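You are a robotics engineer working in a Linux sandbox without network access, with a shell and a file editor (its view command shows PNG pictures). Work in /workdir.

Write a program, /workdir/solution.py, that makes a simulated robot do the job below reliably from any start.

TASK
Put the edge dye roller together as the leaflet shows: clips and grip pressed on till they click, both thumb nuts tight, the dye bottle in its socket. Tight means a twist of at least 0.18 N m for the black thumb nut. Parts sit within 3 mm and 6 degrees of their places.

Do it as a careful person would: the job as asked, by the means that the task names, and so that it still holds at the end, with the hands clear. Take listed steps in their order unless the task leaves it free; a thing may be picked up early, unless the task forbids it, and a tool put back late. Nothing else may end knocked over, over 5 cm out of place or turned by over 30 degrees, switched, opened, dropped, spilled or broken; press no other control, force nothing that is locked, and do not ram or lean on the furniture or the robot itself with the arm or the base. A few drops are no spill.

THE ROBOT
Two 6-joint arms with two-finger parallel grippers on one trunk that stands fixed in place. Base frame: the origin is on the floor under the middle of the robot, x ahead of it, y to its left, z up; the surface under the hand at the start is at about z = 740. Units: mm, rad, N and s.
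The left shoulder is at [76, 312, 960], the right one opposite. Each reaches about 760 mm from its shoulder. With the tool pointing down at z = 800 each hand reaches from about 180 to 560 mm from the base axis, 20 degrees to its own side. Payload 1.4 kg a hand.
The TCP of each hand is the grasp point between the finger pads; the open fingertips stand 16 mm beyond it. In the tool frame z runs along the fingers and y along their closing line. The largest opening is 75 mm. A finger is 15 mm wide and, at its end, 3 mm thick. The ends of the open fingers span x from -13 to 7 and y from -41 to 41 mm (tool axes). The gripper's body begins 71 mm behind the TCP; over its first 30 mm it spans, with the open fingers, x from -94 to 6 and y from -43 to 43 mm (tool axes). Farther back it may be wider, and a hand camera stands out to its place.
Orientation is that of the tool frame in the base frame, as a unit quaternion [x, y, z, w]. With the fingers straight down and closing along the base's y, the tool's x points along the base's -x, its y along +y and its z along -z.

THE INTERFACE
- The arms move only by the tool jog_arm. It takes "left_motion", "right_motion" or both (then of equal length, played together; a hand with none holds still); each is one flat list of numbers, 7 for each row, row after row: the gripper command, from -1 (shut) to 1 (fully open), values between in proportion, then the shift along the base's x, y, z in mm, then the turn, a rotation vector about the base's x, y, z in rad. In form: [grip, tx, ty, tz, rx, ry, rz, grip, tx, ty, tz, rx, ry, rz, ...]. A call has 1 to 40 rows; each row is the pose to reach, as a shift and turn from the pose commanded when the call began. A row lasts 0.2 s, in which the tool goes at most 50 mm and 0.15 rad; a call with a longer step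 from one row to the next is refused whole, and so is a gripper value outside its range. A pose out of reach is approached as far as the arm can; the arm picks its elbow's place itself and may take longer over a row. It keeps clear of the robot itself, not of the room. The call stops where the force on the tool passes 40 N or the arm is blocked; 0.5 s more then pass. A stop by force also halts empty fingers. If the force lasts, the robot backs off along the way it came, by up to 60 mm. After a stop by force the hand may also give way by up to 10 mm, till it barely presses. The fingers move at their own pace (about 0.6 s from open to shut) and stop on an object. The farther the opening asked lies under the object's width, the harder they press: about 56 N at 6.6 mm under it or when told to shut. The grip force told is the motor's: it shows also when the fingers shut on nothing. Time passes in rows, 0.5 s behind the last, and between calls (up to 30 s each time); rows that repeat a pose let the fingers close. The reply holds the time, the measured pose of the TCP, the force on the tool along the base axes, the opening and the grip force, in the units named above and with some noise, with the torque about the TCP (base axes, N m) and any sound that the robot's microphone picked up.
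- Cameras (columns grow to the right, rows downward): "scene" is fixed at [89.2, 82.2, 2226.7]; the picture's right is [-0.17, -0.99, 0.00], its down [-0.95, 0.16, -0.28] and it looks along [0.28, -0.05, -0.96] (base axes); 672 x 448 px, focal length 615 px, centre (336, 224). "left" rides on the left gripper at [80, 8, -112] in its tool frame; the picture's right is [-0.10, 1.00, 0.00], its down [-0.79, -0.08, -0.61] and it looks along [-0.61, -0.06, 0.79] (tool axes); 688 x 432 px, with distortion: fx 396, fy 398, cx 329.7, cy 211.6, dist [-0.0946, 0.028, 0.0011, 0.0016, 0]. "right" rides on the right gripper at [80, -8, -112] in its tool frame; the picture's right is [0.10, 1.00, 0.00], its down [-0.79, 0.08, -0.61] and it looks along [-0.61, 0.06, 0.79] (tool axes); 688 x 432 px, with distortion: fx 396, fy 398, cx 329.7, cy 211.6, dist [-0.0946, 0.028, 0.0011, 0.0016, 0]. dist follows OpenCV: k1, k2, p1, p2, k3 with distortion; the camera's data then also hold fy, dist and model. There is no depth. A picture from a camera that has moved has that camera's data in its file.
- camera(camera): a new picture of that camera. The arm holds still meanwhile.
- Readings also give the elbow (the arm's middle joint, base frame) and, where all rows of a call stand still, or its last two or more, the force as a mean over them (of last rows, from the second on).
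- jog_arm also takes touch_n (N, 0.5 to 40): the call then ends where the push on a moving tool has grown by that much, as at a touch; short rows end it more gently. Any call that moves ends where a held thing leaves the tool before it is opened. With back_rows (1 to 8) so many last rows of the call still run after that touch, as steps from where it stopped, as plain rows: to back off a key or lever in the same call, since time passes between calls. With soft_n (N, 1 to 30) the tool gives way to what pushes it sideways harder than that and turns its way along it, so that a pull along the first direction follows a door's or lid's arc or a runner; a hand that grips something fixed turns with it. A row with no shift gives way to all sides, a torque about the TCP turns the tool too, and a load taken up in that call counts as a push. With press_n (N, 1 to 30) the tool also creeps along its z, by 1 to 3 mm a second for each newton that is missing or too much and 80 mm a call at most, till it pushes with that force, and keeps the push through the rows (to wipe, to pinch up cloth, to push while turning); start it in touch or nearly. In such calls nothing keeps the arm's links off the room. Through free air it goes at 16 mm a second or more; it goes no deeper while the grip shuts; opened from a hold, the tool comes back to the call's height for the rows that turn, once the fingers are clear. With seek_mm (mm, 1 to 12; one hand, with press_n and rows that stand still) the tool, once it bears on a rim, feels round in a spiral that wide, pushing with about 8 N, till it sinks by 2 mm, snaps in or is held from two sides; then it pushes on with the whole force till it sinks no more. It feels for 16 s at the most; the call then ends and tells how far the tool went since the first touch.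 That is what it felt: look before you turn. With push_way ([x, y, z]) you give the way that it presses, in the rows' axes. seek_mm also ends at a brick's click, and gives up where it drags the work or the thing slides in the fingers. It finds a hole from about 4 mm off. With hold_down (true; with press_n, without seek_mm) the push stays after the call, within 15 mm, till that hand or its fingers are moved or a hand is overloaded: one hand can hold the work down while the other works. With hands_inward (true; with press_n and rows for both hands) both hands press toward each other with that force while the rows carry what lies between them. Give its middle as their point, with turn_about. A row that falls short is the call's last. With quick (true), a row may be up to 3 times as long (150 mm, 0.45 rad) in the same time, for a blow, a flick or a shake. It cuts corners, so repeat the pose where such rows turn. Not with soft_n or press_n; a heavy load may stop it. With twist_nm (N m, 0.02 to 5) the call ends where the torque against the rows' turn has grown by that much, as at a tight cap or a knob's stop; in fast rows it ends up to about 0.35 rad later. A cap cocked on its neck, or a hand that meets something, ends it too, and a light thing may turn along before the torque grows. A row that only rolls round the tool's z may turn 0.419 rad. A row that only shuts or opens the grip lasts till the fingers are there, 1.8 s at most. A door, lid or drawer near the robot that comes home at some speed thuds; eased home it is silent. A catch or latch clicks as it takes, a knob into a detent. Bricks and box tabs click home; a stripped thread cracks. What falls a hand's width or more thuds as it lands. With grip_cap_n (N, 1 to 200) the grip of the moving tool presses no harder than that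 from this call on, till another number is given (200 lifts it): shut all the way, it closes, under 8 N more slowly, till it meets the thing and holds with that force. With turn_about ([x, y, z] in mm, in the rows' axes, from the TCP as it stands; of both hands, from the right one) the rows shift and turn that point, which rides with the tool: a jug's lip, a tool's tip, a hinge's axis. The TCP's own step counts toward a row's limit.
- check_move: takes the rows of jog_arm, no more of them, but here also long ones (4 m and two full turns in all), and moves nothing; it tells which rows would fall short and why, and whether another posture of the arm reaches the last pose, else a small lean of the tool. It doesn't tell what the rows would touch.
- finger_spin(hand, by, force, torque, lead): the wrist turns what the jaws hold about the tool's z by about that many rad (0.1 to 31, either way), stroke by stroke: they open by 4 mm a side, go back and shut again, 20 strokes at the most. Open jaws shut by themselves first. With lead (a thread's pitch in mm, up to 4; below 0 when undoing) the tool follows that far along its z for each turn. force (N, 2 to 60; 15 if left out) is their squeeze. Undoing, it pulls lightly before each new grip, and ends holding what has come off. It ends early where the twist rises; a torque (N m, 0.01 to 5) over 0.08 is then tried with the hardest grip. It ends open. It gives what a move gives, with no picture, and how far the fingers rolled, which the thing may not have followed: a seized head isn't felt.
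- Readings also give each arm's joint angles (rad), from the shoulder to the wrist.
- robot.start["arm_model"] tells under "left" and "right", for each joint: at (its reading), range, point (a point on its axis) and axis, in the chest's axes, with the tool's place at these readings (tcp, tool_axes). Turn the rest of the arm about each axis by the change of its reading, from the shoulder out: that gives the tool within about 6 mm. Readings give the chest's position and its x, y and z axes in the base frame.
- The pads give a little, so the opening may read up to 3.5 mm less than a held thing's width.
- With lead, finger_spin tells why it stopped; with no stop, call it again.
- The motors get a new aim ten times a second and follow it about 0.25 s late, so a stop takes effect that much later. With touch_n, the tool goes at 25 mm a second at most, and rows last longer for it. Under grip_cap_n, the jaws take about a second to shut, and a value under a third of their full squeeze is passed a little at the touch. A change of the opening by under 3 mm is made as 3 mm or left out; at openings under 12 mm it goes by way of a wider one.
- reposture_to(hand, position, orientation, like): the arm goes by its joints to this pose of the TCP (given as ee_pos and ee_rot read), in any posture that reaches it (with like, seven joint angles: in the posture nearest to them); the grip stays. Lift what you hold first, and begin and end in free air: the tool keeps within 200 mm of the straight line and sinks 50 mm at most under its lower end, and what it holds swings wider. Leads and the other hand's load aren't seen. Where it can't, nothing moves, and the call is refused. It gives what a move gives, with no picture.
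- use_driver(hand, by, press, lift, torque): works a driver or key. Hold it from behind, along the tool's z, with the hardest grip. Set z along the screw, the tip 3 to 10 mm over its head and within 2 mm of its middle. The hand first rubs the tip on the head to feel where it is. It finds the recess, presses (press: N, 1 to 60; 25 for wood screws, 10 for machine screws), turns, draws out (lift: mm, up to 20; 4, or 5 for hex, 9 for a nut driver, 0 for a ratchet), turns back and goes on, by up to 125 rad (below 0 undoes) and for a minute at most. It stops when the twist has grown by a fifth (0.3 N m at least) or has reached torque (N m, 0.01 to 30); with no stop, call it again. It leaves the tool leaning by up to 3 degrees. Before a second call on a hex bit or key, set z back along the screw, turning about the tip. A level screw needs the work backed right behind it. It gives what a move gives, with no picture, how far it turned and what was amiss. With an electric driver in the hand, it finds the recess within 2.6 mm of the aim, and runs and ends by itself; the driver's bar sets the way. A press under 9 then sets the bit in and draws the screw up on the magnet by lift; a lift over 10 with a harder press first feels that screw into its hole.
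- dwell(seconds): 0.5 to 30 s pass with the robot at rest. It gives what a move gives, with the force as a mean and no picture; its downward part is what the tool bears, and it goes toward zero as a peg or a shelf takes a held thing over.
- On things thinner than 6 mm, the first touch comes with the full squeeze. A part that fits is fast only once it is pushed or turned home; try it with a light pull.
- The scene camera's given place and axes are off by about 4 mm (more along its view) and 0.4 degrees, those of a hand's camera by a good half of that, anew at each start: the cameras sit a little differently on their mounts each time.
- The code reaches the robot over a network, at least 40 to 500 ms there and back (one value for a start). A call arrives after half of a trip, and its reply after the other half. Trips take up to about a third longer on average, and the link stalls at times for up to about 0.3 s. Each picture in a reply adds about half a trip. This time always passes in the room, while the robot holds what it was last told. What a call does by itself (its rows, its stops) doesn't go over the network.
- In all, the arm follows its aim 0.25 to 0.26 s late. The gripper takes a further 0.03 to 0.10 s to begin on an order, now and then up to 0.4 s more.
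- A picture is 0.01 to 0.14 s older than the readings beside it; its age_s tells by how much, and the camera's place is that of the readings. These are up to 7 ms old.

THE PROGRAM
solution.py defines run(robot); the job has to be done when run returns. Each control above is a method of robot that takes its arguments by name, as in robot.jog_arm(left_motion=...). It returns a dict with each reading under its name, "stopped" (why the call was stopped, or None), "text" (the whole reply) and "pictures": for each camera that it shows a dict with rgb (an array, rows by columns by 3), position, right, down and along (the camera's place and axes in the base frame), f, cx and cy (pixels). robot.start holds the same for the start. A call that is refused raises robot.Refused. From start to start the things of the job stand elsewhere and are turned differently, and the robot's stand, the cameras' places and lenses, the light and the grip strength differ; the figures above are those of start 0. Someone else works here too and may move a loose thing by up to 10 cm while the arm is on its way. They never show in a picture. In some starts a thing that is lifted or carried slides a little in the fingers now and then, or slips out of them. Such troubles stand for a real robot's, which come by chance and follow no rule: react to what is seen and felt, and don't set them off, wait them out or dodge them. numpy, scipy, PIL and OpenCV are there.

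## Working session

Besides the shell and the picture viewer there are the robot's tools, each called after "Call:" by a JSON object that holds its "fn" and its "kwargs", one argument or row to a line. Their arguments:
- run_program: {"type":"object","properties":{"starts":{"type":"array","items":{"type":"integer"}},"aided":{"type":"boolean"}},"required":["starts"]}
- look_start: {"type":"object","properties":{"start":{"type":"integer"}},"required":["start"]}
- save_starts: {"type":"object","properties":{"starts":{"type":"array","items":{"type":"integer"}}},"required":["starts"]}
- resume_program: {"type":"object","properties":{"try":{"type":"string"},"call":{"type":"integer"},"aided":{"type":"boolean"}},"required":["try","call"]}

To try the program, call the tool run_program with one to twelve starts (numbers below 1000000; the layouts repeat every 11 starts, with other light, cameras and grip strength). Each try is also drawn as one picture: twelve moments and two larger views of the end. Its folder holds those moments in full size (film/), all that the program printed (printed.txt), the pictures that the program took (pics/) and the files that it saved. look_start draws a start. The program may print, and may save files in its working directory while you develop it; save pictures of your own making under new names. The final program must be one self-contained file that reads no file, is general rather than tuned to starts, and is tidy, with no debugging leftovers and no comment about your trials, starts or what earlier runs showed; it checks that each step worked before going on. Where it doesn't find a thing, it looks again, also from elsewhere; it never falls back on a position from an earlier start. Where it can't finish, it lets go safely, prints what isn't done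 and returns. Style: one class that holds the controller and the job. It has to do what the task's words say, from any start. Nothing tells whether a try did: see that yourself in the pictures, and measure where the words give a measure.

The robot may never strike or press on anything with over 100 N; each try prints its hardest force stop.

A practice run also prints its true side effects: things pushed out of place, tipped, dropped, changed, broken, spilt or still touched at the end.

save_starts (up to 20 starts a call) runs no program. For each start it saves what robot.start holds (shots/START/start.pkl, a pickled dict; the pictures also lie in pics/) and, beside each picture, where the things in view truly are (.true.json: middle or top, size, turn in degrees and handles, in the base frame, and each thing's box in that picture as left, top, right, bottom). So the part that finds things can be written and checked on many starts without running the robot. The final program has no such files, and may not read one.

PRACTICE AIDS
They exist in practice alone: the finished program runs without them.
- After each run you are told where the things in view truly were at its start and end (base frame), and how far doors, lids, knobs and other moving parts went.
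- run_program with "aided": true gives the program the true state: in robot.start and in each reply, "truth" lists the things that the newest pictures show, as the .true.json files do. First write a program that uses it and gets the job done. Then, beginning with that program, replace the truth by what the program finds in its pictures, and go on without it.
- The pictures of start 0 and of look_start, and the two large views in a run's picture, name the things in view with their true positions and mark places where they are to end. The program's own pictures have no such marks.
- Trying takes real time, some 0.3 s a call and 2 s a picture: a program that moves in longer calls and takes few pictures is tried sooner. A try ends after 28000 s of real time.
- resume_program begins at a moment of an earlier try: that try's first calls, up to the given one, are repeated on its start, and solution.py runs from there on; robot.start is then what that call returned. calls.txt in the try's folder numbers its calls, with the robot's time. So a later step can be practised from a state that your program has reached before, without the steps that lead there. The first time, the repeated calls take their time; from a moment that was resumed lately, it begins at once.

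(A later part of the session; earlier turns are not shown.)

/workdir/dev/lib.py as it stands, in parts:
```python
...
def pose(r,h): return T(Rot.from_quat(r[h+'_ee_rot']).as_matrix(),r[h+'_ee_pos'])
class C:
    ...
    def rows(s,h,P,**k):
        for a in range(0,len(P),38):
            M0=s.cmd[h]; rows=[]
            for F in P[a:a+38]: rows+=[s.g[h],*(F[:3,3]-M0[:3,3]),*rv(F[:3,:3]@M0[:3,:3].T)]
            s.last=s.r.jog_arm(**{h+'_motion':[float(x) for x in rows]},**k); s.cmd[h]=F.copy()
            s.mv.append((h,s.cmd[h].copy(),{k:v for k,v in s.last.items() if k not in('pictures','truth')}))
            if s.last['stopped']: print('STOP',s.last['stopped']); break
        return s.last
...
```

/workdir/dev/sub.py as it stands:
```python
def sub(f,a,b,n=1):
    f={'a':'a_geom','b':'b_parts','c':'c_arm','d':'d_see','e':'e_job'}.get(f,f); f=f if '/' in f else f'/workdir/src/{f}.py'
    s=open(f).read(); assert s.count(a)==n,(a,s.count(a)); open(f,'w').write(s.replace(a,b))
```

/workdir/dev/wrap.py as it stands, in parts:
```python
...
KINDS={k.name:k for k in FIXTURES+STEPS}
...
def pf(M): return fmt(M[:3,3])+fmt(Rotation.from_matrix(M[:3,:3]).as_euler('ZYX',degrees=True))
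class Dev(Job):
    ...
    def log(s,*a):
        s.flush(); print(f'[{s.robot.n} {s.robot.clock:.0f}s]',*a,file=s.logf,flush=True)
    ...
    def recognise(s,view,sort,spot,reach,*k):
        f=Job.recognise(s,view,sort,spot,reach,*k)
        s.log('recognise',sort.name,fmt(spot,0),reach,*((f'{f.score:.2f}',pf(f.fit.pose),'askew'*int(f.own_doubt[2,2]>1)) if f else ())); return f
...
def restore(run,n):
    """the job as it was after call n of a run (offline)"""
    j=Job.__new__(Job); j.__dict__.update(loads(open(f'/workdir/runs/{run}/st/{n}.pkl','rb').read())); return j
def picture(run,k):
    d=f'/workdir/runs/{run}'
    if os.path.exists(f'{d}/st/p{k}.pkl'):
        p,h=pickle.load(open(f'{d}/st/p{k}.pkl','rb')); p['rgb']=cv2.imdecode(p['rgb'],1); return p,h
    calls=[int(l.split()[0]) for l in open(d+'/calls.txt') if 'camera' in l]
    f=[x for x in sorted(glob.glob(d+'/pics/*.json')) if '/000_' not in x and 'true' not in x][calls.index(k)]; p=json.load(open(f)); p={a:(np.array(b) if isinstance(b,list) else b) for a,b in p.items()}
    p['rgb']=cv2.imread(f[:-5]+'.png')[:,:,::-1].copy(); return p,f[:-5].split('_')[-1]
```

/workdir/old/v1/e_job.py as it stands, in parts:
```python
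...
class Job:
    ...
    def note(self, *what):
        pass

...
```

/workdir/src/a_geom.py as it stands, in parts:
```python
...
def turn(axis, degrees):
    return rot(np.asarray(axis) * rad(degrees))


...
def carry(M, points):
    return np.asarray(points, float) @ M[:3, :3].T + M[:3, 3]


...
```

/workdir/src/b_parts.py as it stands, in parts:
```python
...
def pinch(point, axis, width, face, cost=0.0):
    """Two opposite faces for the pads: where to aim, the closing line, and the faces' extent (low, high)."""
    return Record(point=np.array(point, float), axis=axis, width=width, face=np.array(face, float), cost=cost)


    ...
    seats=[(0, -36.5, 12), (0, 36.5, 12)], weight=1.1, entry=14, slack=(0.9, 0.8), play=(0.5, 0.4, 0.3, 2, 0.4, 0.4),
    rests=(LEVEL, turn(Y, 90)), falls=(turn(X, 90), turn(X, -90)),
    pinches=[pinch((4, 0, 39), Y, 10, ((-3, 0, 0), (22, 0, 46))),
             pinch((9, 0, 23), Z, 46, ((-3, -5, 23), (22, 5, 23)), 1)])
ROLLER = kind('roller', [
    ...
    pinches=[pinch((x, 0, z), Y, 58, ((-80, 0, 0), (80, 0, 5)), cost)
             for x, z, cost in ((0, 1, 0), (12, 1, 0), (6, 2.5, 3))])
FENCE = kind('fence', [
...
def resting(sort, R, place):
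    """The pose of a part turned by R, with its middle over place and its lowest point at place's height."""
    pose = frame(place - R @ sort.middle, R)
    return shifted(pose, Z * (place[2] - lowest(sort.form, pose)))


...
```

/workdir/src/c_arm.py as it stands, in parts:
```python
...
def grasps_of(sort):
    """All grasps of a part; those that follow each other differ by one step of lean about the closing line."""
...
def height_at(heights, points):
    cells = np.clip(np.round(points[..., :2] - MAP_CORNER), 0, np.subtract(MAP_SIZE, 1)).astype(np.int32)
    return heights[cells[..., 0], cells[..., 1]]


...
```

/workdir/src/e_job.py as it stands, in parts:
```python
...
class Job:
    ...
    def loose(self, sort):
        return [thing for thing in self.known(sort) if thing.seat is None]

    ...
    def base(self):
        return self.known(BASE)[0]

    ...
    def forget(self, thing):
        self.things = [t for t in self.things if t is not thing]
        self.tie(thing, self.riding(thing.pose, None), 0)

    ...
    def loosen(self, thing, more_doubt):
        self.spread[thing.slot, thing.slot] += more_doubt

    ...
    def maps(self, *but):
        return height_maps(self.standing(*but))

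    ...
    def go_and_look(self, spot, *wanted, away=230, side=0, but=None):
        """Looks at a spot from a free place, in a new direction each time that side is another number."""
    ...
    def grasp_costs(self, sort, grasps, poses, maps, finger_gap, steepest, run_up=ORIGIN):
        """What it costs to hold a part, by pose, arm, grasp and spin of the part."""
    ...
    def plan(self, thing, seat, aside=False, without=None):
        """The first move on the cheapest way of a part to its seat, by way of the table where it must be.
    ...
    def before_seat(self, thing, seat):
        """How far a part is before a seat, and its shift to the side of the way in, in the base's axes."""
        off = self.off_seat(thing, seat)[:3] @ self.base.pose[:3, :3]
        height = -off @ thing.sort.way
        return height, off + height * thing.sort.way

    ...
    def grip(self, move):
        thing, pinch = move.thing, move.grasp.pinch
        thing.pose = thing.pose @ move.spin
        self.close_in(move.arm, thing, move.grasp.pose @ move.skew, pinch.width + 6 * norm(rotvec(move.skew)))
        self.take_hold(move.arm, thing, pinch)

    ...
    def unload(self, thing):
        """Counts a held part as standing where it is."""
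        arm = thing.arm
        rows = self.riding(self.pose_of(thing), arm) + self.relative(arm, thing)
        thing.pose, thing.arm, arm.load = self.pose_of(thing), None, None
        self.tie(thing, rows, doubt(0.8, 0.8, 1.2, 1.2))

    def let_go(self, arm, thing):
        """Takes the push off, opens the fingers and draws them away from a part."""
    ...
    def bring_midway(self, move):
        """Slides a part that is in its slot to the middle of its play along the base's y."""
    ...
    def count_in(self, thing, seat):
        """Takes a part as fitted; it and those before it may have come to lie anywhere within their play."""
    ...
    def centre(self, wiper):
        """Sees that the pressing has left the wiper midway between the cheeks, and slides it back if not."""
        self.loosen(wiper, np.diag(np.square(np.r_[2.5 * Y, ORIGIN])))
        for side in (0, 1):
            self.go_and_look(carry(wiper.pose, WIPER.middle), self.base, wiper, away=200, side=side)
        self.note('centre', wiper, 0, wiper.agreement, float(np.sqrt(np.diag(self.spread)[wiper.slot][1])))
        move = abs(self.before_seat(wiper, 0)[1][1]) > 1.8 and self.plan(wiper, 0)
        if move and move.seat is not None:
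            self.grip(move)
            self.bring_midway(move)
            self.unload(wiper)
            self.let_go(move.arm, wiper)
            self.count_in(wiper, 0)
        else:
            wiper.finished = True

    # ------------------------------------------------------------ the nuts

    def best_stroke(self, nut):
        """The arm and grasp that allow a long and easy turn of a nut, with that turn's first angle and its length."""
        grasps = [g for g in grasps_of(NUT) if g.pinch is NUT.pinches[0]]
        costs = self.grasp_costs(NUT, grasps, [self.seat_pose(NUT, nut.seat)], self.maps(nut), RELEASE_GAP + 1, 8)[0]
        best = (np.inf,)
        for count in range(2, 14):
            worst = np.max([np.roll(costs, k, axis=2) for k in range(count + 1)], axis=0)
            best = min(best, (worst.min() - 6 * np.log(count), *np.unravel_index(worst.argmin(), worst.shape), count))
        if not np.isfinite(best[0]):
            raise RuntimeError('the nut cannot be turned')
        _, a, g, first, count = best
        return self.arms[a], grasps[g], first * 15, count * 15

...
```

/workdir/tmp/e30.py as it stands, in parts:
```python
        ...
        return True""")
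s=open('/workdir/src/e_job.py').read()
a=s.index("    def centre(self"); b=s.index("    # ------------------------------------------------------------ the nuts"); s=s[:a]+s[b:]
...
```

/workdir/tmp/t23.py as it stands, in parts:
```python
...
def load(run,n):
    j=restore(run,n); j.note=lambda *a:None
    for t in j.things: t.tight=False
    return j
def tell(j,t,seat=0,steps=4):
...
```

```bash
cd /workdir; python3 - <<'E'
exec(open('/workdir/dev/sub.py').read())
s=open('/workdir/src/e_job.py').read()
a=s.index("        self.loosen(wiper, np.diag"); b=s.index("    # ------------------------------------------------------------ the nuts")
s=s[:a]+'''        wiper.finished = True
        for _ in range(3):
            self.loosen(wiper, np.diag(np.square(np.r_[2.5 * Y, ORIGIN])))
            for side in (0, 1):
                self.go_and_look(carry(wiper.pose, WIPER.middle), self.base, wiper, away=200, side=side)
            self.note('centre', wiper, 0, wiper.agreement, float(np.sqrt(np.diag(self.spread)[wiper.slot][1])))
            move = abs(self.before_seat(wiper, 0)[1][1]) > 1.8 and self.plan(wiper, 0)
            if not move or move.seat is None:
                return
            self.grip(move)
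            self.bring_midway(move)
            self.unload(wiper)
            self.let_go(move.arm, wiper)
            self.count_in(wiper, 0)

'''+s[b:]
open('/workdir/src/e_job.py','w').write(s)
E
cat > tmp/t33.py <<'E'
exec(open('/workdir/tmp/t23.py').read().split("if __name__")[0])
import re
def at(run,pat):
    n=int(re.search(r'\[(\d+) \d+s\] '+pat,open(f'/workdir/runs/{run}/log.txt').read()).group(1)); j=load(run,n)
    for a in j.arms: a.trim=np.zeros(6)
    return j
w=sys.argv[1]
for run,p in (('018_start129',(606,112)),('018_start129',(430,150)),('018_start121',(400,180))):
  for yaw in (0,70,160,250):
    if w=='cheek':
        j=at(run,'PICK cheek'); t=j.loose(CHEEK)[0]; R=turn(X,90 if yaw%20 else -90)
    if w=='roller':
        j=at(run,'PICK roller'); t=j.loose(ROLLER)[0]; R=turn(X,(0,24,-33,24)[yaw//80])
    if w=='plate':
        j=at(run,'PICK plate'); t=j.loose(PLATE)[0]; R=LEVEL
    if w=='fence':
        j=at(run,'PICK fence'); t=j.loose(FENCE)[0]; R=LEVEL
    t.pose=resting(t.sort,turn(Z,yaw)@R,np.r_[p,740.]); print(run,w,pf(t.pose)); tell(j,t)
E
timeout 500 python3 tmp/t33.py cheek 2>&1 | cut -c1-170
```

```text
018_start129 cheek (606.0 89.0 745.0)(0.0 0.0 -90.0)
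   no plan; hook None 1.5s
018_start129 cheek (584.4 119.9 745.0)(70.0 0.0 90.0)
   no plan; hook None 1.3s
018_start129 cheek (613.9 133.6 745.0)(160.0 0.0 -90.0)
   no plan; hook None 1.3s
018_start129 cheek (627.6 104.1 745.0)(-110.0 -0.0 90.0)
   no plan; hook None 1.2s
018_start129 cheek (430.0 127.0 745.0)(0.0 0.0 -90.0)
   no plan; hook None 1.2s
018_start129 cheek (408.4 157.9 745.0)(70.0 0.0 90.0)
   no plan; hook None 1.2s
018_start129 cheek (437.9 171.6 745.0)(160.0 0.0 -90.0)
   no plan; hook None 1.2s
018_start129 cheek (451.6 142.1 745.0)(-110.0 -0.0 90.0)
   no plan; hook None 1.3s
018_start121 cheek (400.0 157.0 745.0)(0.0 0.0 -90.0)
   no plan; hook None 1.3s
018_start121 cheek (378.4 187.9 745.0)(70.0 0.0 90.0)
   no plan; hook None 1.3s
018_start121 cheek (407.9 201.6 745.0)(160.0 0.0 -90.0)
   no plan; hook None 0.9s
018_start121 cheek (421.6 172.1 745.0)(-110.0 -0.0 90.0)
   no plan; hook None 1.4s
```

```bash
cd /workdir; cat > tmp/t34.py <<'E'
exec(open('/workdir/tmp/t33.py').read().split("w=sys")[0])
j=at('018_start129','PICK cheek'); t=j.loose(CHEEK)[0]; G=grasps_of(CHEEK); maps=j.maps(t)
for name,R in (('flat',turn(X,90)),('end',turn(Y,90))):
    P_=[resting(CHEEK,turn(Z,y)@R,np.array((400,150,740.))) for y in range(0,360,30)]
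    c=j.grasp_costs(CHEEK,G,P_,maps,PICK_GAP,8).min(axis=(0,1,3)).reshape(2,5,2,48)
    for pi in (0,1):
        print(name,'pinch',pi,{l*7.5:round(float(v),1) for l,v in enumerate(c[pi].min(axis=(0,1))) if np.isfinite(v)})
own=np.array([g.cost for g in G]).reshape(2,5,2,48); print(own[1,:,0,:13].round(1)); print(own[1,:,1,:13].round(1))
E
timeout 500 python3 tmp/t34.py 2>&1 | cut -c1-400
```

```text
flat pinch 0 {}
flat pinch 1 {240.0: 8.1, 247.5: 7.1, 255.0: 3.5, 262.5: 3.4, 270.0: 6.6, 277.5: 6.6, 285.0: 3.3}
end pinch 0 {210.0: 1.8, 217.5: 1.4, 225.0: 0.7, 232.5: 0.6, 240.0: 0.4, 247.5: 0.3, 255.0: 0.3, 262.5: 0.3, 270.0: 0.4, 277.5: 0.5, 285.0: 0.6, 292.5: 0.7, 300.0: 0.8, 307.5: 1.0, 315.0: 1.2, 322.5: 1.4, 330.0: 2.4}
end pinch 1 {0.0: 1.2, 7.5: 1.3, 15.0: 1.3, 22.5: 1.4, 30.0: 1.5, 37.5: 1.7, 45.0: 1.9, 52.5: 2.1, 60.0: 4.1, 300.0: 4.1, 307.5: 2.1, 315.0: 1.9, 322.5: 1.7, 330.0: 1.5, 337.5: 1.4, 345.0: 1.3, 352.5: 1.3}
[[1.5 1.5 1.5 1.5 1.5 1.5 1.4 1.5 1.5 1.5 1.5 1.5 1.5]
 [1.4 1.4 1.4 1.4 1.4 1.4 1.4 1.4 1.4 1.4 1.4 1.4 1.4]
 [1.3 1.3 1.3 1.3 1.3 1.3 1.3 1.3 1.3 1.3 1.4 1.4 1.4]
 [1.3 1.3 1.3 1.3 1.3 1.3 1.3 1.3 1.3 1.3 1.3 1.3 1.3]
 [1.2 1.2 1.2 1.2 1.2 1.2 1.2 1.3 1.3 1.3 1.3 1.3 1.3]]
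[[1.5 1.5 1.5 1.5 1.5 1.6 1.5 1.6 1.7 1.7 1.7 1.6 1.6]
 [1.4 1.4 1.4 1.4 1.4 1.5 1.4 1.5 1.5 1.5 1.5 1.5 1.5]
 [1.3 1.3 1.3 1.4 1.4 1.4 1.4 1.4 1.4 1.4 1.4 1.4 1.4]
 [1.3 1.3 1.3 1.3 1.3 1.3 1.3 1.3 1.3 1.3 1.3 1.3 1.3]
 [1.2 1.2 1.2 1.2 1.2 1.2 1.2 1.3 1.3 1.3 1.3 1.3 1.3]]
```

```bash
cd /workdir; python3 - <<'E'
exec(open('/workdir/dev/sub.py').read())
sub('b',"""             pinch((9, 0, 23), Z, 46, ((-3, -5, 23), (22, 5, 23)), 1)])""","""             *[pinch((9, 3 * s, 23), Z, 46, ((-3, -5, 23), (22, 5, 23)), 1) for s in SIDES]])""")
E
sed -i 's/reshape(2,5,2,48)/reshape(3,5,2,48)/g; s/for pi in (0,1)/for pi in (0,1,2)/; s/^own=.*//' tmp/t34.py; timeout 500 python3 tmp/t34.py 2>&1 | cut -c1-400; timeout 500 python3 tmp/t33.py cheek 2>&1 | cut -c1-170
```

```text
flat pinch 0 {}
flat pinch 1 {270.0: 6.5}
flat pinch 2 {225.0: 4.7, 232.5: 4.5, 240.0: 3.6, 247.5: 2.9, 255.0: 2.8, 262.5: 3.5, 270.0: 6.6, 277.5: 6.6, 285.0: 3.2, 315.0: 7.8}
end pinch 0 {210.0: 1.8, 217.5: 1.4, 225.0: 0.7, 232.5: 0.6, 240.0: 0.4, 247.5: 0.3, 255.0: 0.3, 262.5: 0.3, 270.0: 0.4, 277.5: 0.5, 285.0: 0.6, 292.5: 0.7, 300.0: 0.8, 307.5: 1.0, 315.0: 1.2, 322.5: 1.4, 330.0: 2.4}
end pinch 1 {0.0: 1.2, 7.5: 1.3, 15.0: 1.3, 22.5: 1.4, 30.0: 1.5, 37.5: 1.7, 45.0: 1.9, 52.5: 2.1, 60.0: 4.3, 300.0: 4.1, 307.5: 2.1, 315.0: 1.9, 322.5: 1.7, 330.0: 1.5, 337.5: 1.4, 345.0: 1.3, 352.5: 1.3}
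end pinch 2 {0.0: 1.2, 7.5: 1.3, 15.0: 1.3, 22.5: 1.4, 30.0: 1.5, 37.5: 1.7, 45.0: 1.9, 52.5: 2.1, 60.0: 4.1, 300.0: 4.3, 307.5: 2.1, 315.0: 1.9, 322.5: 1.7, 330.0: 1.5, 337.5: 1.4, 345.0: 1.3, 352.5: 1.3}
/workdir/tmp/t33.py:18: UserWarning: Gimbal lock detected. Setting third angle to zero since it is not possible to uniquely determine all angles.
  t.pose=resting(t.sort,turn(Z,yaw)@R,np.r_[p,740.]); print(run,w,pf(t.pose)); tell(j,t)
018_start129 cheek (606.0 89.0 745.0)(0.0 0.0 -90.0)
   left seat None cost 22.7 w 46 z (0.71 0.00 -0.71) -> (-0.35 0.61 -0.71) (270.1 211.4 785.0)(30.0 90.0 0.0) 1.6s
   left seat 0 cost 3.4 w 10 z (-0.53 -0.30 -0.79) -> (0.79 0.00 -0.61) (534.5 -84.4 751.9)(0.2 0.1 0.0) 0.1s
018_start129 cheek (584.4 119.9 745.0)(70.0 0.0 90.0)
   no plan; hook None 1.5s
018_start129 cheek (613.9 133.6 745.0)(160.0 0.0 -90.0)
   no plan; hook None 1.2s
018_start129 cheek (627.6 104.1 745.0)(-110.0 -0.0 90.0)
   no plan; hook None 1.6s
018_start129 cheek (430.0 127.0 745.0)(0.0 0.0 -90.0)
   no plan; hook None 1.6s
018_start129 cheek (408.4 157.9 745.0)(70.0 0.0 90.0)
   no plan; hook None 1.6s
018_start129 cheek (437.9 171.6 745.0)(160.0 0.0 -90.0)
   no plan; hook None 1.6s
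018_start129 cheek (451.6 142.1 745.0)(-110.0 -0.0 90.0)
   no plan; hook None 1.6s
018_start121 cheek (400.0 157.0 745.0)(0.0 0.0 -90.0)
   no plan; hook None 1.6s
018_start121 cheek (378.4 187.9 745.0)(70.0 0.0 90.0)
   no plan; hook None 1.6s
018_start121 cheek (407.9 201.6 745.0)(160.0 0.0 -90.0)
   no plan; hook None 1.1s
018_start121 cheek (421.6 172.1 745.0)(-110.0 -0.0 90.0)
   no plan; hook None 1.6s
```

```bash
cd /workdir; python3 - <<'E'
exec(open('/workdir/dev/sub.py').read())
sub('b',"""    rests=(LEVEL, turn(Y, 90)), falls=(turn(X, 90), turn(X, -90)),""","""    rests=(LEVEL, *[turn(axis, 90 * s) for axis in (X, Y) for s in SIDES]),""")
E
timeout 500 python3 tmp/t33.py cheek 2>&1 | grep -v 'Warn\|t.pose'| cut -c1-170; for w in roller plate fence; do timeout 500 python3 tmp/t33.py $w 2>&1 | cut -c1-170; done
```

```text
018_start129 cheek (606.0 89.0 745.0)(0.0 0.0 -90.0)
   left seat None cost 22.7 w 46 z (0.71 0.00 -0.71) -> (-0.35 0.61 -0.71) (270.1 211.4 785.0)(30.0 90.0 0.0) 2.8s
   left seat 0 cost 3.4 w 10 z (-0.53 -0.30 -0.79) -> (0.79 0.00 -0.61) (534.5 -84.4 751.9)(0.2 0.1 0.0) 0.1s
018_start129 cheek (584.4 119.9 745.0)(70.0 0.0 90.0)
   no plan; hook None 2.7s
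018_start129 cheek (613.9 133.6 745.0)(160.0 0.0 -90.0)
   left seat None cost 41.5 w 46 z (0.36 -0.13 -0.92) -> (0.19 -0.33 -0.92) (324.9 -33.1 745.0)(120.0 0.0 -90.0) 2.3s
   right seat None cost 20.1 w 46 z (-0.25 0.43 -0.87) -> (-0.43 0.75 -0.50) (270.1 211.4 785.0)(30.0 90.0 0.0) 2.3s
   left seat 0 cost 3.4 w 10 z (-0.53 -0.30 -0.79) -> (0.79 0.00 -0.61) (534.5 -84.4 751.9)(0.2 0.1 0.0) 0.1s
018_start129 cheek (627.6 104.1 745.0)(-110.0 -0.0 90.0)
   no plan; hook None 2.8s
018_start129 cheek (430.0 127.0 745.0)(0.0 0.0 -90.0)
   no plan; hook None 2.9s
018_start129 cheek (408.4 157.9 745.0)(70.0 0.0 90.0)
   no plan; hook None 2.7s
018_start129 cheek (437.9 171.6 745.0)(160.0 0.0 -90.0)
   no plan; hook None 2.7s
018_start129 cheek (451.6 142.1 745.0)(-110.0 -0.0 90.0)
   no plan; hook None 2.8s
018_start121 cheek (400.0 157.0 745.0)(0.0 0.0 -90.0)
   no plan; hook None 2.7s
018_start121 cheek (378.4 187.9 745.0)(70.0 0.0 90.0)
   no plan; hook None 2.6s
018_start121 cheek (407.9 201.6 745.0)(160.0 0.0 -90.0)
   left seat None cost 31.7 w 46 z (0.66 -0.24 -0.71) -> (-0.35 -0.61 -0.71) (270.1 100.6 785.0)(150.0 -90.0 0.0) 2.2s
   right seat None cost 13.9 w 10 z (-0.53 0.30 -0.79) -> (-0.40 0.69 -0.61) (320.0 -44.6 740.0)(-60.0 0.0 0.0) 2.2s
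   right seat 0 cost 1.5 w 10 z (0.13 -0.22 -0.97) -> (0.26 0.00 -0.97) (533.1 -85.0 751.9)(0.2 0.0 0.2) 0.1s
018_start121 cheek (421.6 172.1 745.0)(-110.0 -0.0 90.0)
   no plan; hook None 2.7s
Traceback (most recent call last):
  File "/workdir/tmp/t33.py", line 13, in <module>
    j=at(run,'PICK roller'); t=j.loose(ROLLER)[0]; R=turn(X,(0,24,-33,24)[yaw//80])
  File "/workdir/tmp/t33.py", line 4, in at
    n=int(re.search(r'\[(\d+) \d+s\] '+pat,open(f'/workdir/runs/{run}/log.txt').read()).group(1)); j=load(run,n)
          ^^^^^^^^^^^^^^^^^^^^^^^^^^^^^^^^^^^^^^^^^^^^^^^^^^^^^^^^^^^^^^^^^^^^^^^^^^^^^^^^^^^
AttributeError: 'NoneType' object has no attribute 'group'
Traceback (most recent call last):
  File "/workdir/tmp/t33.py", line 15, in <module>
    j=at(run,'PICK plate'); t=j.loose(PLATE)[0]; R=LEVEL
  File "/workdir/tmp/t33.py", line 4, in at
    n=int(re.search(r'\[(\d+) \d+s\] '+pat,open(f'/workdir/runs/{run}/log.txt').read()).group(1)); j=load(run,n)
          ^^^^^^^^^^^^^^^^^^^^^^^^^^^^^^^^^^^^^^^^^^^^^^^^^^^^^^^^^^^^^^^^^^^^^^^^^^^^^^^^^^^
AttributeError: 'NoneType' object has no attribute 'group'
Traceback (most recent call last):
  File "/workdir/tmp/t33.py", line 17, in <module>
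    j=at(run,'PICK fence'); t=j.loose(FENCE)[0]; R=LEVEL
  File "/workdir/tmp/t33.py", line 4, in at
    n=int(re.search(r'\[(\d+) \d+s\] '+pat,open(f'/workdir/runs/{run}/log.txt').read()).group(1)); j=load(run,n)
          ^^^^^^^^^^^^^^^^^^^^^^^^^^^^^^^^^^^^^^^^^^^^^^^^^^^^^^^^^^^^^^^^^^^^^^^^^^^^^^^^^^^
AttributeError: 'NoneType' object has no attribute 'group'
```

```bash
cd /workdir; cat > tmp/t35.py <<'E'
exec(open('/workdir/tmp/t33.py').read().split("w=sys")[0])
import warnings; warnings.simplefilter('ignore')
w=sys.argv[1]; sort=KINDS[w]; r=np.random.default_rng(1)
for run in [f'018_start{s}' for s in (121,122,123,124,125,126,128,130,131)]:
  for rep in range(2):
    j=at(run,'PICK '+w); t=j.loose(sort)[0]; maps=j.maps(t); a,b=t.pose[:3,3].copy(),j.base.pose[:3,3]
    R={'cheek':turn(X,r.choice((90,-90))),'roller':turn(X,r.choice((0,24,-33)))}.get(w,LEVEL)
    for k in range(300):
        p=a+(b-a)*r.uniform(0,1)+r.normal(size=3)*25*(1+k/60); t.pose=resting(sort,turn(Z,r.normal()*30)@R,np.r_[p[:2],740.])
        if height_at(maps[1],carry(t.pose,sort.form.rows[:,0])).max()<TABLE+3: break
    else: continue
    out=[]; t0=time.time(); p0=pf(t.pose)
    for i in range(5):
        m=j.plan(t,0)
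        if m is None: out.append('NONE'); break
        out.append(f'{m.arm.name[0]}{m.cost:.0f}')
        if m.seat is not None: break
        t.pose=m.goal
    print(run,p0,*out,f'{time.time()-t0:.0f}s')
E
(timeout 500 python3 tmp/t35.py cheek > tmp/o1 2>&1 &  for w in roller plate fence; do timeout 150 python3 tmp/t35.py $w 2>&1 | cut -c1-170; echo; done; wait; cat tmp/o1)
```

```text
018_start121 (422.7 -304.5 769.5)(-40.8 0.0 24.0) r2 0s
018_start121 (389.7 -174.6 767.9)(-92.4 0.0 0.0) r1 0s
018_start122 (347.4 -336.1 767.9)(50.5 0.0 0.0) r1 0s
018_start122 (388.1 -332.6 768.7)(-9.0 0.0 -33.0) r2 0s
018_start123 (500.0 -145.0 768.7)(-24.0 0.0 -33.0) l3 0s
018_start123 (441.9 -160.6 769.5)(17.6 0.0 24.0) r2 0s
018_start124 (415.5 -98.2 769.5)(-35.0 0.0 24.0) r2 0s
018_start124 (405.3 -63.2 769.5)(23.4 0.0 24.0) r2 0s
018_start125 (316.0 -162.6 768.7)(-38.7 0.0 -33.0) r3 0s
018_start125 (314.9 -207.3 769.5)(-1.6 0.0 24.0) r3 0s
018_start126 (416.1 -144.9 767.9)(36.5 0.0 0.0) r1 0s
018_start126 (432.3 -219.3 768.7)(-19.3 0.0 -33.0) r2 0s
018_start128 (470.5 -62.3 768.7)(-40.8 0.0 -33.0) l3 0s
018_start128 (435.2 -33.4 769.5)(15.3 0.0 24.0) r3 0s
018_start130 (656.2 3.4 768.7)(12.6 0.0 -33.0) l10 0s
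018_start130 (677.0 12.9 768.7)(-1.2 0.0 -33.0) l3 0s
018_start131 (326.8 15.0 767.9)(69.4 0.0 0.0) l1 0s
018_start131 (449.8 52.9 767.9)(32.2 0.0 0.0) l1 0s

018_start121 (583.6 -555.0 740.0)(0.8 0.0 0.0) NONE 1s
018_start121 (368.1 -186.1 740.0)(8.6 0.0 0.0) NONE 0s
018_start122 (653.7 -230.0 740.0)(-1.8 0.0 0.0) NONE 0s
018_start122 (251.1 -342.2 740.0)(-19.5 0.0 0.0) NONE 0s
018_start123 (367.2 -257.2 740.0)(-0.2 0.0 0.0) NONE 0s
018_start123 (399.0 -253.6 740.0)(29.4 0.0 0.0) NONE 0s
018_start124 (638.4 -449.9 740.0)(-16.3 0.0 0.0) NONE 0s
018_start124 (303.7 31.0 740.0)(-52.2 0.0 0.0) NONE 0s
018_start125 (609.0 -319.7 740.0)(4.5 0.0 0.0) NONE 0s
018_start125 (560.5 -292.8 740.0)(77.2 0.0 0.0) NONE 0s
018_start126 (367.7 -242.7 740.0)(48.1 0.0 0.0) NONE 0s
018_start126 (366.4 29.6 740.0)(-7.3 0.0 0.0) NONE 0s
018_start128 (406.5 67.2 740.0)(-13.5 0.0 0.0) NONE 0s
018_start128 (701.7 -163.2 740.0)(13.5 0.0 0.0) NONE 0s
018_start130 (248.6 -349.4 740.0)(-35.4 0.0 0.0) NONE 0s
018_start130 (288.5 -9.2 740.0)(5.7 0.0 0.0) NONE 0s
018_start131 (375.5 -42.6 740.0)(26.3 0.0 0.0) l14 0s
018_start131 (335.4 -12.9 740.0)(-41.2 0.0 0.0) l14 0s

018_start121 (584.3 -630.1 740.0)(0.8 0.0 0.0) r2 0s
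018_start121 (490.3 -549.8 740.0)(-16.5 0.0 0.0) r2 0s
018_start122 (417.6 -332.6 740.0)(-17.4 0.0 0.0) r1 0s
018_start122 (418.1 -336.5 740.0)(-15.9 0.0 0.0) r1 0s
018_start123 (533.8 -154.0 740.0)(-6.4 0.0 0.0) r8 0s
018_start123 (429.2 -164.8 740.0)(8.6 0.0 0.0) r2 0s
018_start124 (369.5 -117.9 740.0)(23.4 0.0 0.0) r2 0s
018_start124 (739.9 -103.7 740.0)(9.5 0.0 0.0) NONE 0s
018_start125 (542.8 -194.6 740.0)(1.8 0.0 0.0) r2 0s
018_start125 (609.4 -230.3 740.0)(-18.6 0.0 0.0) r2 0s
018_start126 (383.8 -230.6 740.0)(31.5 0.0 0.0) r2 0s
018_start126 (578.0 -203.4 740.0)(5.2 0.0 0.0) r2 0s
018_start128 (741.8 -99.2 740.0)(37.6 0.0 0.0) NONE 0s
018_start128 (523.6 -458.6 740.0)(24.9 0.0 0.0) NONE 0s
018_start130 (373.4 -47.3 740.0)(49.5 0.0 0.0) l2 0s
018_start130 (654.8 -56.6 740.0)(45.1 0.0 0.0) r3 0s
018_start131 (345.2 -27.0 740.0)(-10.8 0.0 0.0) l1 0s
018_start131 (450.9 -291.1 740.0)(-14.7 0.0 0.0) r12 l1 0s

018_start121 (678.0 -35.5 745.0)(-36.0 0.0 90.0) NONE 3s
018_start121 (346.9 125.0 745.0)(8.6 0.0 90.0) l35 l20 r4 4s
018_start122 (624.5 -188.8 745.0)(-17.4 0.0 -90.0) r40 l22 r5 5s
018_start122 (454.8 189.4 745.0)(-38.7 0.0 90.0) l34 l15 r4 5s
018_start123 (383.8 255.9 745.0)(-1.6 0.0 90.0) l25 l5 2s
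018_start123 (395.0 143.1 745.0)(36.5 0.0 90.0) l22 r5 2s
018_start124 (432.0 246.3 745.0)(-32.4 0.0 90.0) l22 l4 2s
018_start124 (419.8 159.0 745.0)(-7.1 0.0 90.0) l22 l4 2s
018_start125 (243.6 99.8 745.0)(69.4 0.0 90.0) l31 l14 r1 4s
018_start125 (651.7 86.7 745.0)(41.3 0.0 -90.0) NONE 2s
018_start126 (464.1 109.7 745.0)(-14.4 0.0 90.0) l26 l4 2s
018_start126 (394.2 80.7 745.0)(-52.2 0.0 90.0) l22 l4 2s
018_start128 (418.7 179.0 745.0)(-7.2 0.0 90.0) r22 r4 2s
018_start128 (374.3 312.1 745.0)(-11.5 0.0 90.0) l35 r21 r4 5s
018_start130 (401.0 73.2 745.0)(-6.5 0.0 -90.0) l22 l4 2s
018_start130 (679.5 116.3 745.0)(-23.5 0.0 90.0) NONE 3s
018_start131 (555.6 385.8 745.0)(-0.2 0.0 90.0) NONE 3s
018_start131 (344.3 488.2 745.0)(73.3 0.0 -90.0) l22 r4 3s
```

```bash
cd /workdir; python3 - <<'E'
exec(open('/workdir/dev/sub.py').read())
sub('b',"for x, z, cost in ((0, 1, 0), (12, 1, 0), (6, 2.5, 3))])","for x, z, cost in ((0, 1, 0), (12, 1, 0), (6, 2.5, 3), (6, 4, 4), (6, 5.5, 5))])")
E
timeout 150 python3 tmp/t35.py plate 2>&1 | cut -c1-170; grep -A40 'LOST cheek has' runs/018_start129/log.txt | cut -c1-200
```

```text
018_start121 (583.6 -555.0 740.0)(0.8 0.0 0.0) NONE 1s
018_start121 (368.1 -186.1 740.0)(8.6 0.0 0.0) r21 1s
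018_start122 (653.7 -230.0 740.0)(-1.8 0.0 0.0) NONE 1s
018_start122 (251.1 -342.2 740.0)(-19.5 0.0 0.0) r48 r15 2s
018_start123 (367.2 -257.2 740.0)(-0.2 0.0 0.0) NONE 1s
018_start123 (399.0 -253.6 740.0)(29.4 0.0 0.0) NONE 1s
018_start124 (638.4 -449.9 740.0)(-16.3 0.0 0.0) NONE 1s
018_start124 (303.7 31.0 740.0)(-52.2 0.0 0.0) r24 1s
018_start125 (609.0 -319.7 740.0)(4.5 0.0 0.0) r21 1s
018_start125 (560.5 -292.8 740.0)(77.2 0.0 0.0) r21 1s
018_start126 (367.7 -242.7 740.0)(48.1 0.0 0.0) r23 1s
018_start126 (366.4 29.6 740.0)(-7.3 0.0 0.0) r23 1s
018_start128 (406.5 67.2 740.0)(-13.5 0.0 0.0) NONE 1s
018_start128 (701.7 -163.2 740.0)(13.5 0.0 0.0) NONE 1s
018_start130 (248.6 -349.4 740.0)(-35.4 0.0 0.0) r51 l17 1s
018_start130 (288.5 -9.2 740.0)(5.7 0.0 0.0) l43 l17 1s
018_start131 (375.5 -42.6 740.0)(26.3 0.0 0.0) l13 0s
018_start131 (335.4 -12.9 740.0)(-41.2 0.0 0.0) l13 0s
[141 283s] LOST cheek has slipped out
[141 283s] MISHAP the cheek has slipped out
[142 286s] == find the cheek
       pic144 l base:0.52(-0.8 0.8 0.4)0.2 roller :0.45(0.1 -0.1 -0.3)0.1 cheek:0.67(0.2 0.2 -0.1)0.1
[144 288s] recognise cheek (534 -12 775) 50 0.27 (572.6 20.1 751.0)(-55.2 -0.2 -0.1) 
       pic146 l base:0.51(0.9 1.0 0.3)0.1 roller :0.51(0.3 -0.1 0.2)0.1 cheek:0.69(0.1 0.0 -0.1)0.1
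[146 290s] recognise cheek (560 -11 763) 50 0.46 (584.3 -1.9 751.3)(-23.6 -0.1 -0.4) 
       pic148 l base:0.63(-0.8 -2.3 0.9)0.3 parts b:0.59(-0.3 0.1 0.5)0.1 roller :0.55(-0.0 -0.0 -0.2)0.0
[148 293s] recognise cheek (560 -11 763) 130 0.49 (503.1 98.9 748.6)(-165.4 4.2 -11.1) askew
       pic152 r roller :0.55(-1.7 0.0 -0.4)0.2 base:0.54(-0.4 -0.1 -0.5)0.1 roller:0.69(0.8 0.0 -0.4)0.2
[152 305s] recognise cheek (534 -294 763) 45 0.28 (501.0 -280.4 744.8)(77.8 -2.1 12.7) askew
       pic155 l parts b:0.57(-0.0 -0.9 0.3)0.2 wiper:0.62(0.2 -0.1 -0.2)0.2 bottle:0.55(0.2 -0.0 0.0)0.1
[155 315s] recognise cheek (570 227 763) 45 0.29 (520.3 264.2 748.6)(104.9 -0.0 -0.1) 
       pic157 l parts b:0.59(0.7 1.4 0.2)0.2 wiper:0.63(0.2 -0.0 -0.3)0.1 bottle:0.43(0.0 0.1 0.1)0.1
[157 319s] recognise cheek (407 310 763) 45 0.37 (388.8 279.5 748.1)(-74.8 -0.2 0.1) 
       pic160 r roller :0.56(-1.2 -0.1 -0.3)0.1 base:0.60(-0.3 -0.1 -0.4)0.1 roller:0.67(0.1 0.3 -0.3)0.0
[160 329s] recognise cheek (534 -252 763) 45 0.28 (504.2 -266.5 744.0)(-104.3 -1.7 -12.3) askew
       pic162 r fence:0.73(3.3 -0.5 2.3)0.5 roller :0.70(0.6 0.3 0.2)0.1
[162 336s] recognise cheek (310 -600 740) 130 0.26 (183.4 -550.8 740.1)(-90.1 0.2 0.1) 
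       pic164 r
[164 340s] recognise cheek (510 -600 740) 130 0.33 (564.2 -750.4 741.5)(-179.6 -0.0 0.1) 
       pic166 r
[166 344s] recognise cheek (710 -600 740) 130 0.37 (745.5 -749.6 739.5)(-179.2 0.2 -0.0) 
       pic168 r roller :0.59(0.1 1.6 0.7)0.2 plate:0.78(0.3 -0.7 -0.4)0.4 fence:0.63(-0.3 -0.4 -0.2)0.2
[168 350s] recognise cheek (310 -400 740) 130 0.47 (183.0 -499.9 739.7)(-90.0 -0.1 0.2) 
       pic170 r plate:0.88(0.3 2.2 -0.5)0.5 fence:0.59(0.4 -0.3 0.0)0.1 roller :0.52(0.1 -0.1 0.0)0.1
[170 354s] recognise cheek (510 -400 740) 130 0.46 (510.2 -411.6 736.6)(76.9 -0.7 -11.2) askew
       pic172 r
[172 358s] recognise cheek (710 -400 740) 130 0.12 (672.5 -349.3 739.6)(179.0 -0.2 0.1) 
       pic174 r roller :0.55(0.2 -0.4 0.1)0.1 plate:0.70(-0.0 -0.0 0.1)0.0 fence:0.67(-0.0 -0.2 -0.1)0.1
[174 364s] recognise cheek (310 -200 740) 130 0.42 (373.3 -205.2 746.3)(82.9 -5.4 -13.2) askew
       pic176 r roller :0.52(-0.7 -0.7 -1.0)0.1 base:0.67(0.8 -0.5 -0.2)0.2 roller:0.60(-0.1 -0.2 0.2)0.1
[176 369s] recognise cheek (510 -200 740) 130 0.63 (522.3 -84.7 751.1)(180.0 -0.0 -0.1) 
       cheek:0.61(7.5 10.4 0.1)0.1
       pic178 r base:0.70(-1.5 0.5 -0.2)0.2 parts b:0.45(0.4 0.1 0.3)0.1 trough:0.76(0.0 -0.6 -0.5)1.3 cheek:0.09(0.0 0.0 0.0)0.0
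[178 374s] recognise cheek (537 -85 774) 35 0.26 (609.4 -70.9 751.5)(-127.4 0.0 0.1) 
       pic180 r
[180 381s] recognise cheek (710 -200 740) 130 0.71 (770.7 -151.8 740.3)(-13.8 0.0 -1.0) 
       pic182 r base:0.75(0.1 -1.3 -0.0)0.2 roller :0.55(0.3 0.1 -0.1)0.0 trough:0.00(0.0 0.0 0.0)0.0
[182 386s] recognise cheek (310 0 740) 130 0.45 (425.7 112.8 746.2)(115.7 -7.1 3.8) askew
       pic185 l base:0.58(-0.9 0.2 -0.1)0.1 cheek:0.50(0.2 -0.0 -0.1)0.1 trough:0.78(-0.6 -0.3 0.3)0.8
```

```bash
cd /workdir; cat > tmp/t36.py <<'E'
exec(open('/workdir/dev/wrap.py').read())
import re,warnings; warnings.simplefilter('ignore')
run=sys.argv[1]; sort=KINDS[sys.argv[2]]; lo,hi=map(int,sys.argv[3:5])
for m in re.finditer(r'\[(\d+) \d+s\] recognise '+sort.name+r' \((\S+) (\S+) (\S+)\) (\d+) ?(.*)',open(f'/workdir/runs/{run}/log.txt').read()):
    k=int(m.group(1))
    if not lo<=k<=hi: continue
    p,h=picture(run,k); j=restore(run,k); arm=j.arms[h=='right']
    for t in j.loose(sort): j.forget(t)
    view=Record(arm=arm,picture=dict(p,levels=p['rgb']*np.median(arm.gains,axis=0).astype('f'))); t0=time.time()
    f=j.recognise(view,sort,np.array(m.group(2,3,4),float),int(m.group(5)))
    print(k,m.group(2,3,5),'was',m.group(6)[:5],'now',*((f'{f.score:.2f}',pf(f.fit.pose),'askew'*int(f.own_doubt[2,2]>1)) if f else ()),f'{time.time()-t0:.0f}s')
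E
timeout 500 python3 tmp/t36.py 018_start129 cheek 141 200; RAW=0 S=1 python3 dev/ov.py 018_start129 146 148 185 187
```

```text
144 ('534', '-12', '50') was 0.27  now 0.42 (540.0 25.0 796.1)(70.3 -89.5 88.6)  1s
146 ('560', '-11', '50') was 0.46  now 0.48 (547.9 15.0 798.3)(162.6 81.5 -173.0) askew 1s
148 ('560', '-11', '130') was 0.49  now 0.45 (517.5 95.6 753.5)(-164.5 0.1 89.9)  2s
152 ('534', '-294', '45') was 0.28  now 0.21 (528.6 -322.3 753.7)(76.1 -0.1 -90.0)  1s
155 ('570', '227', '45') was 0.29  now 0.32 (571.0 208.5 753.4)(-74.6 0.0 89.9)  1s
157 ('407', '310', '45') was 0.37  now 0.42 (379.8 277.0 753.3)(-74.6 0.1 -90.3)  1s
160 ('534', '-252', '45') was 0.28  now 0.23 (548.5 -202.1 745.1)(91.1 0.0 90.0)  2s
162 ('310', '-600', '130') was 0.26  now 0.23 (294.6 -673.4 741.7)(0.2 -0.0 -0.1)  2s
164 ('510', '-600', '130') was 0.33  now 0.38 (611.5 -744.0 747.3)(-179.7 0.1 -89.7)  2s
166 ('710', '-600', '130') was 0.37  now 0.37 (745.5 -749.6 739.5)(-179.2 0.2 -0.0)  2s
168 ('310', '-400', '130') was 0.47  now 0.53 (193.0 -483.7 784.7)(177.5 -89.7 -87.6)  2s
170 ('510', '-400', '130') was 0.46  now 0.22 (507.4 -404.9 740.2)(77.1 0.0 -0.1)  3s
172 ('710', '-400', '130') was 0.12  now 0.18 (705.1 -462.5 742.3)(0.7 0.3 90.3)  3s
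174 ('310', '-200', '130') was 0.42  now 0.64 (360.4 -203.5 757.0)(73.3 3.0 84.1) askew 2s
176 ('510', '-200', '130') was 0.63  now 0.65 (476.7 -84.6 796.6)(-86.4 89.0 -86.3)  3s
178 ('537', '-85', '35') was 0.26  now 0.43 (559.9 -150.7 756.5)(0.3 -0.0 -90.3)  1s
180 ('710', '-200', '130') was 0.71  now 0.70 (727.9 -140.2 784.5)(81.6 -88.5 84.3)  2s
182 ('310', '0', '130') was 0.45  now 0.50 (428.1 117.3 752.9)(105.1 0.2 90.3)  3s
185 ('510', '0', '130') was 0.48  now 0.61 (452.8 15.5 785.7)(164.2 -79.2 -74.8) askew 3s
187 ('710', '0', '130') was 0.50  now 0.81 (608.9 -67.1 744.3)(-88.5 7.2 -1.1) askew 3s
189 ('310', '200', '130') was 0.54  now 0.58 (192.0 198.6 784.3)(-0.3 89.1 90.1)  3s
191 ('510', '200', '130') was 0.29  now 0.42 (452.2 212.4 754.1)(-164.4 -0.1 90.3)  3s
193 ('710', '200', '130') was 0.60  now 0.72 (558.1 299.9 791.1)(-134.9 75.7 -61.5) askew 3s
195 ('310', '400', '130') was 0.33  now 0.47 (364.2 317.5 754.5)(-75.3 -0.3 -90.2)  2s
197 ('510', '400', '130') was 0.52  now 0.38 (417.0 329.4 754.5)(105.2 -0.1 -89.9)  3s
199 ('435', '254', '35') was 0.37  now 0.46 (418.9 240.7 803.0)(13.7 -84.4 91.3) askew 1s
```

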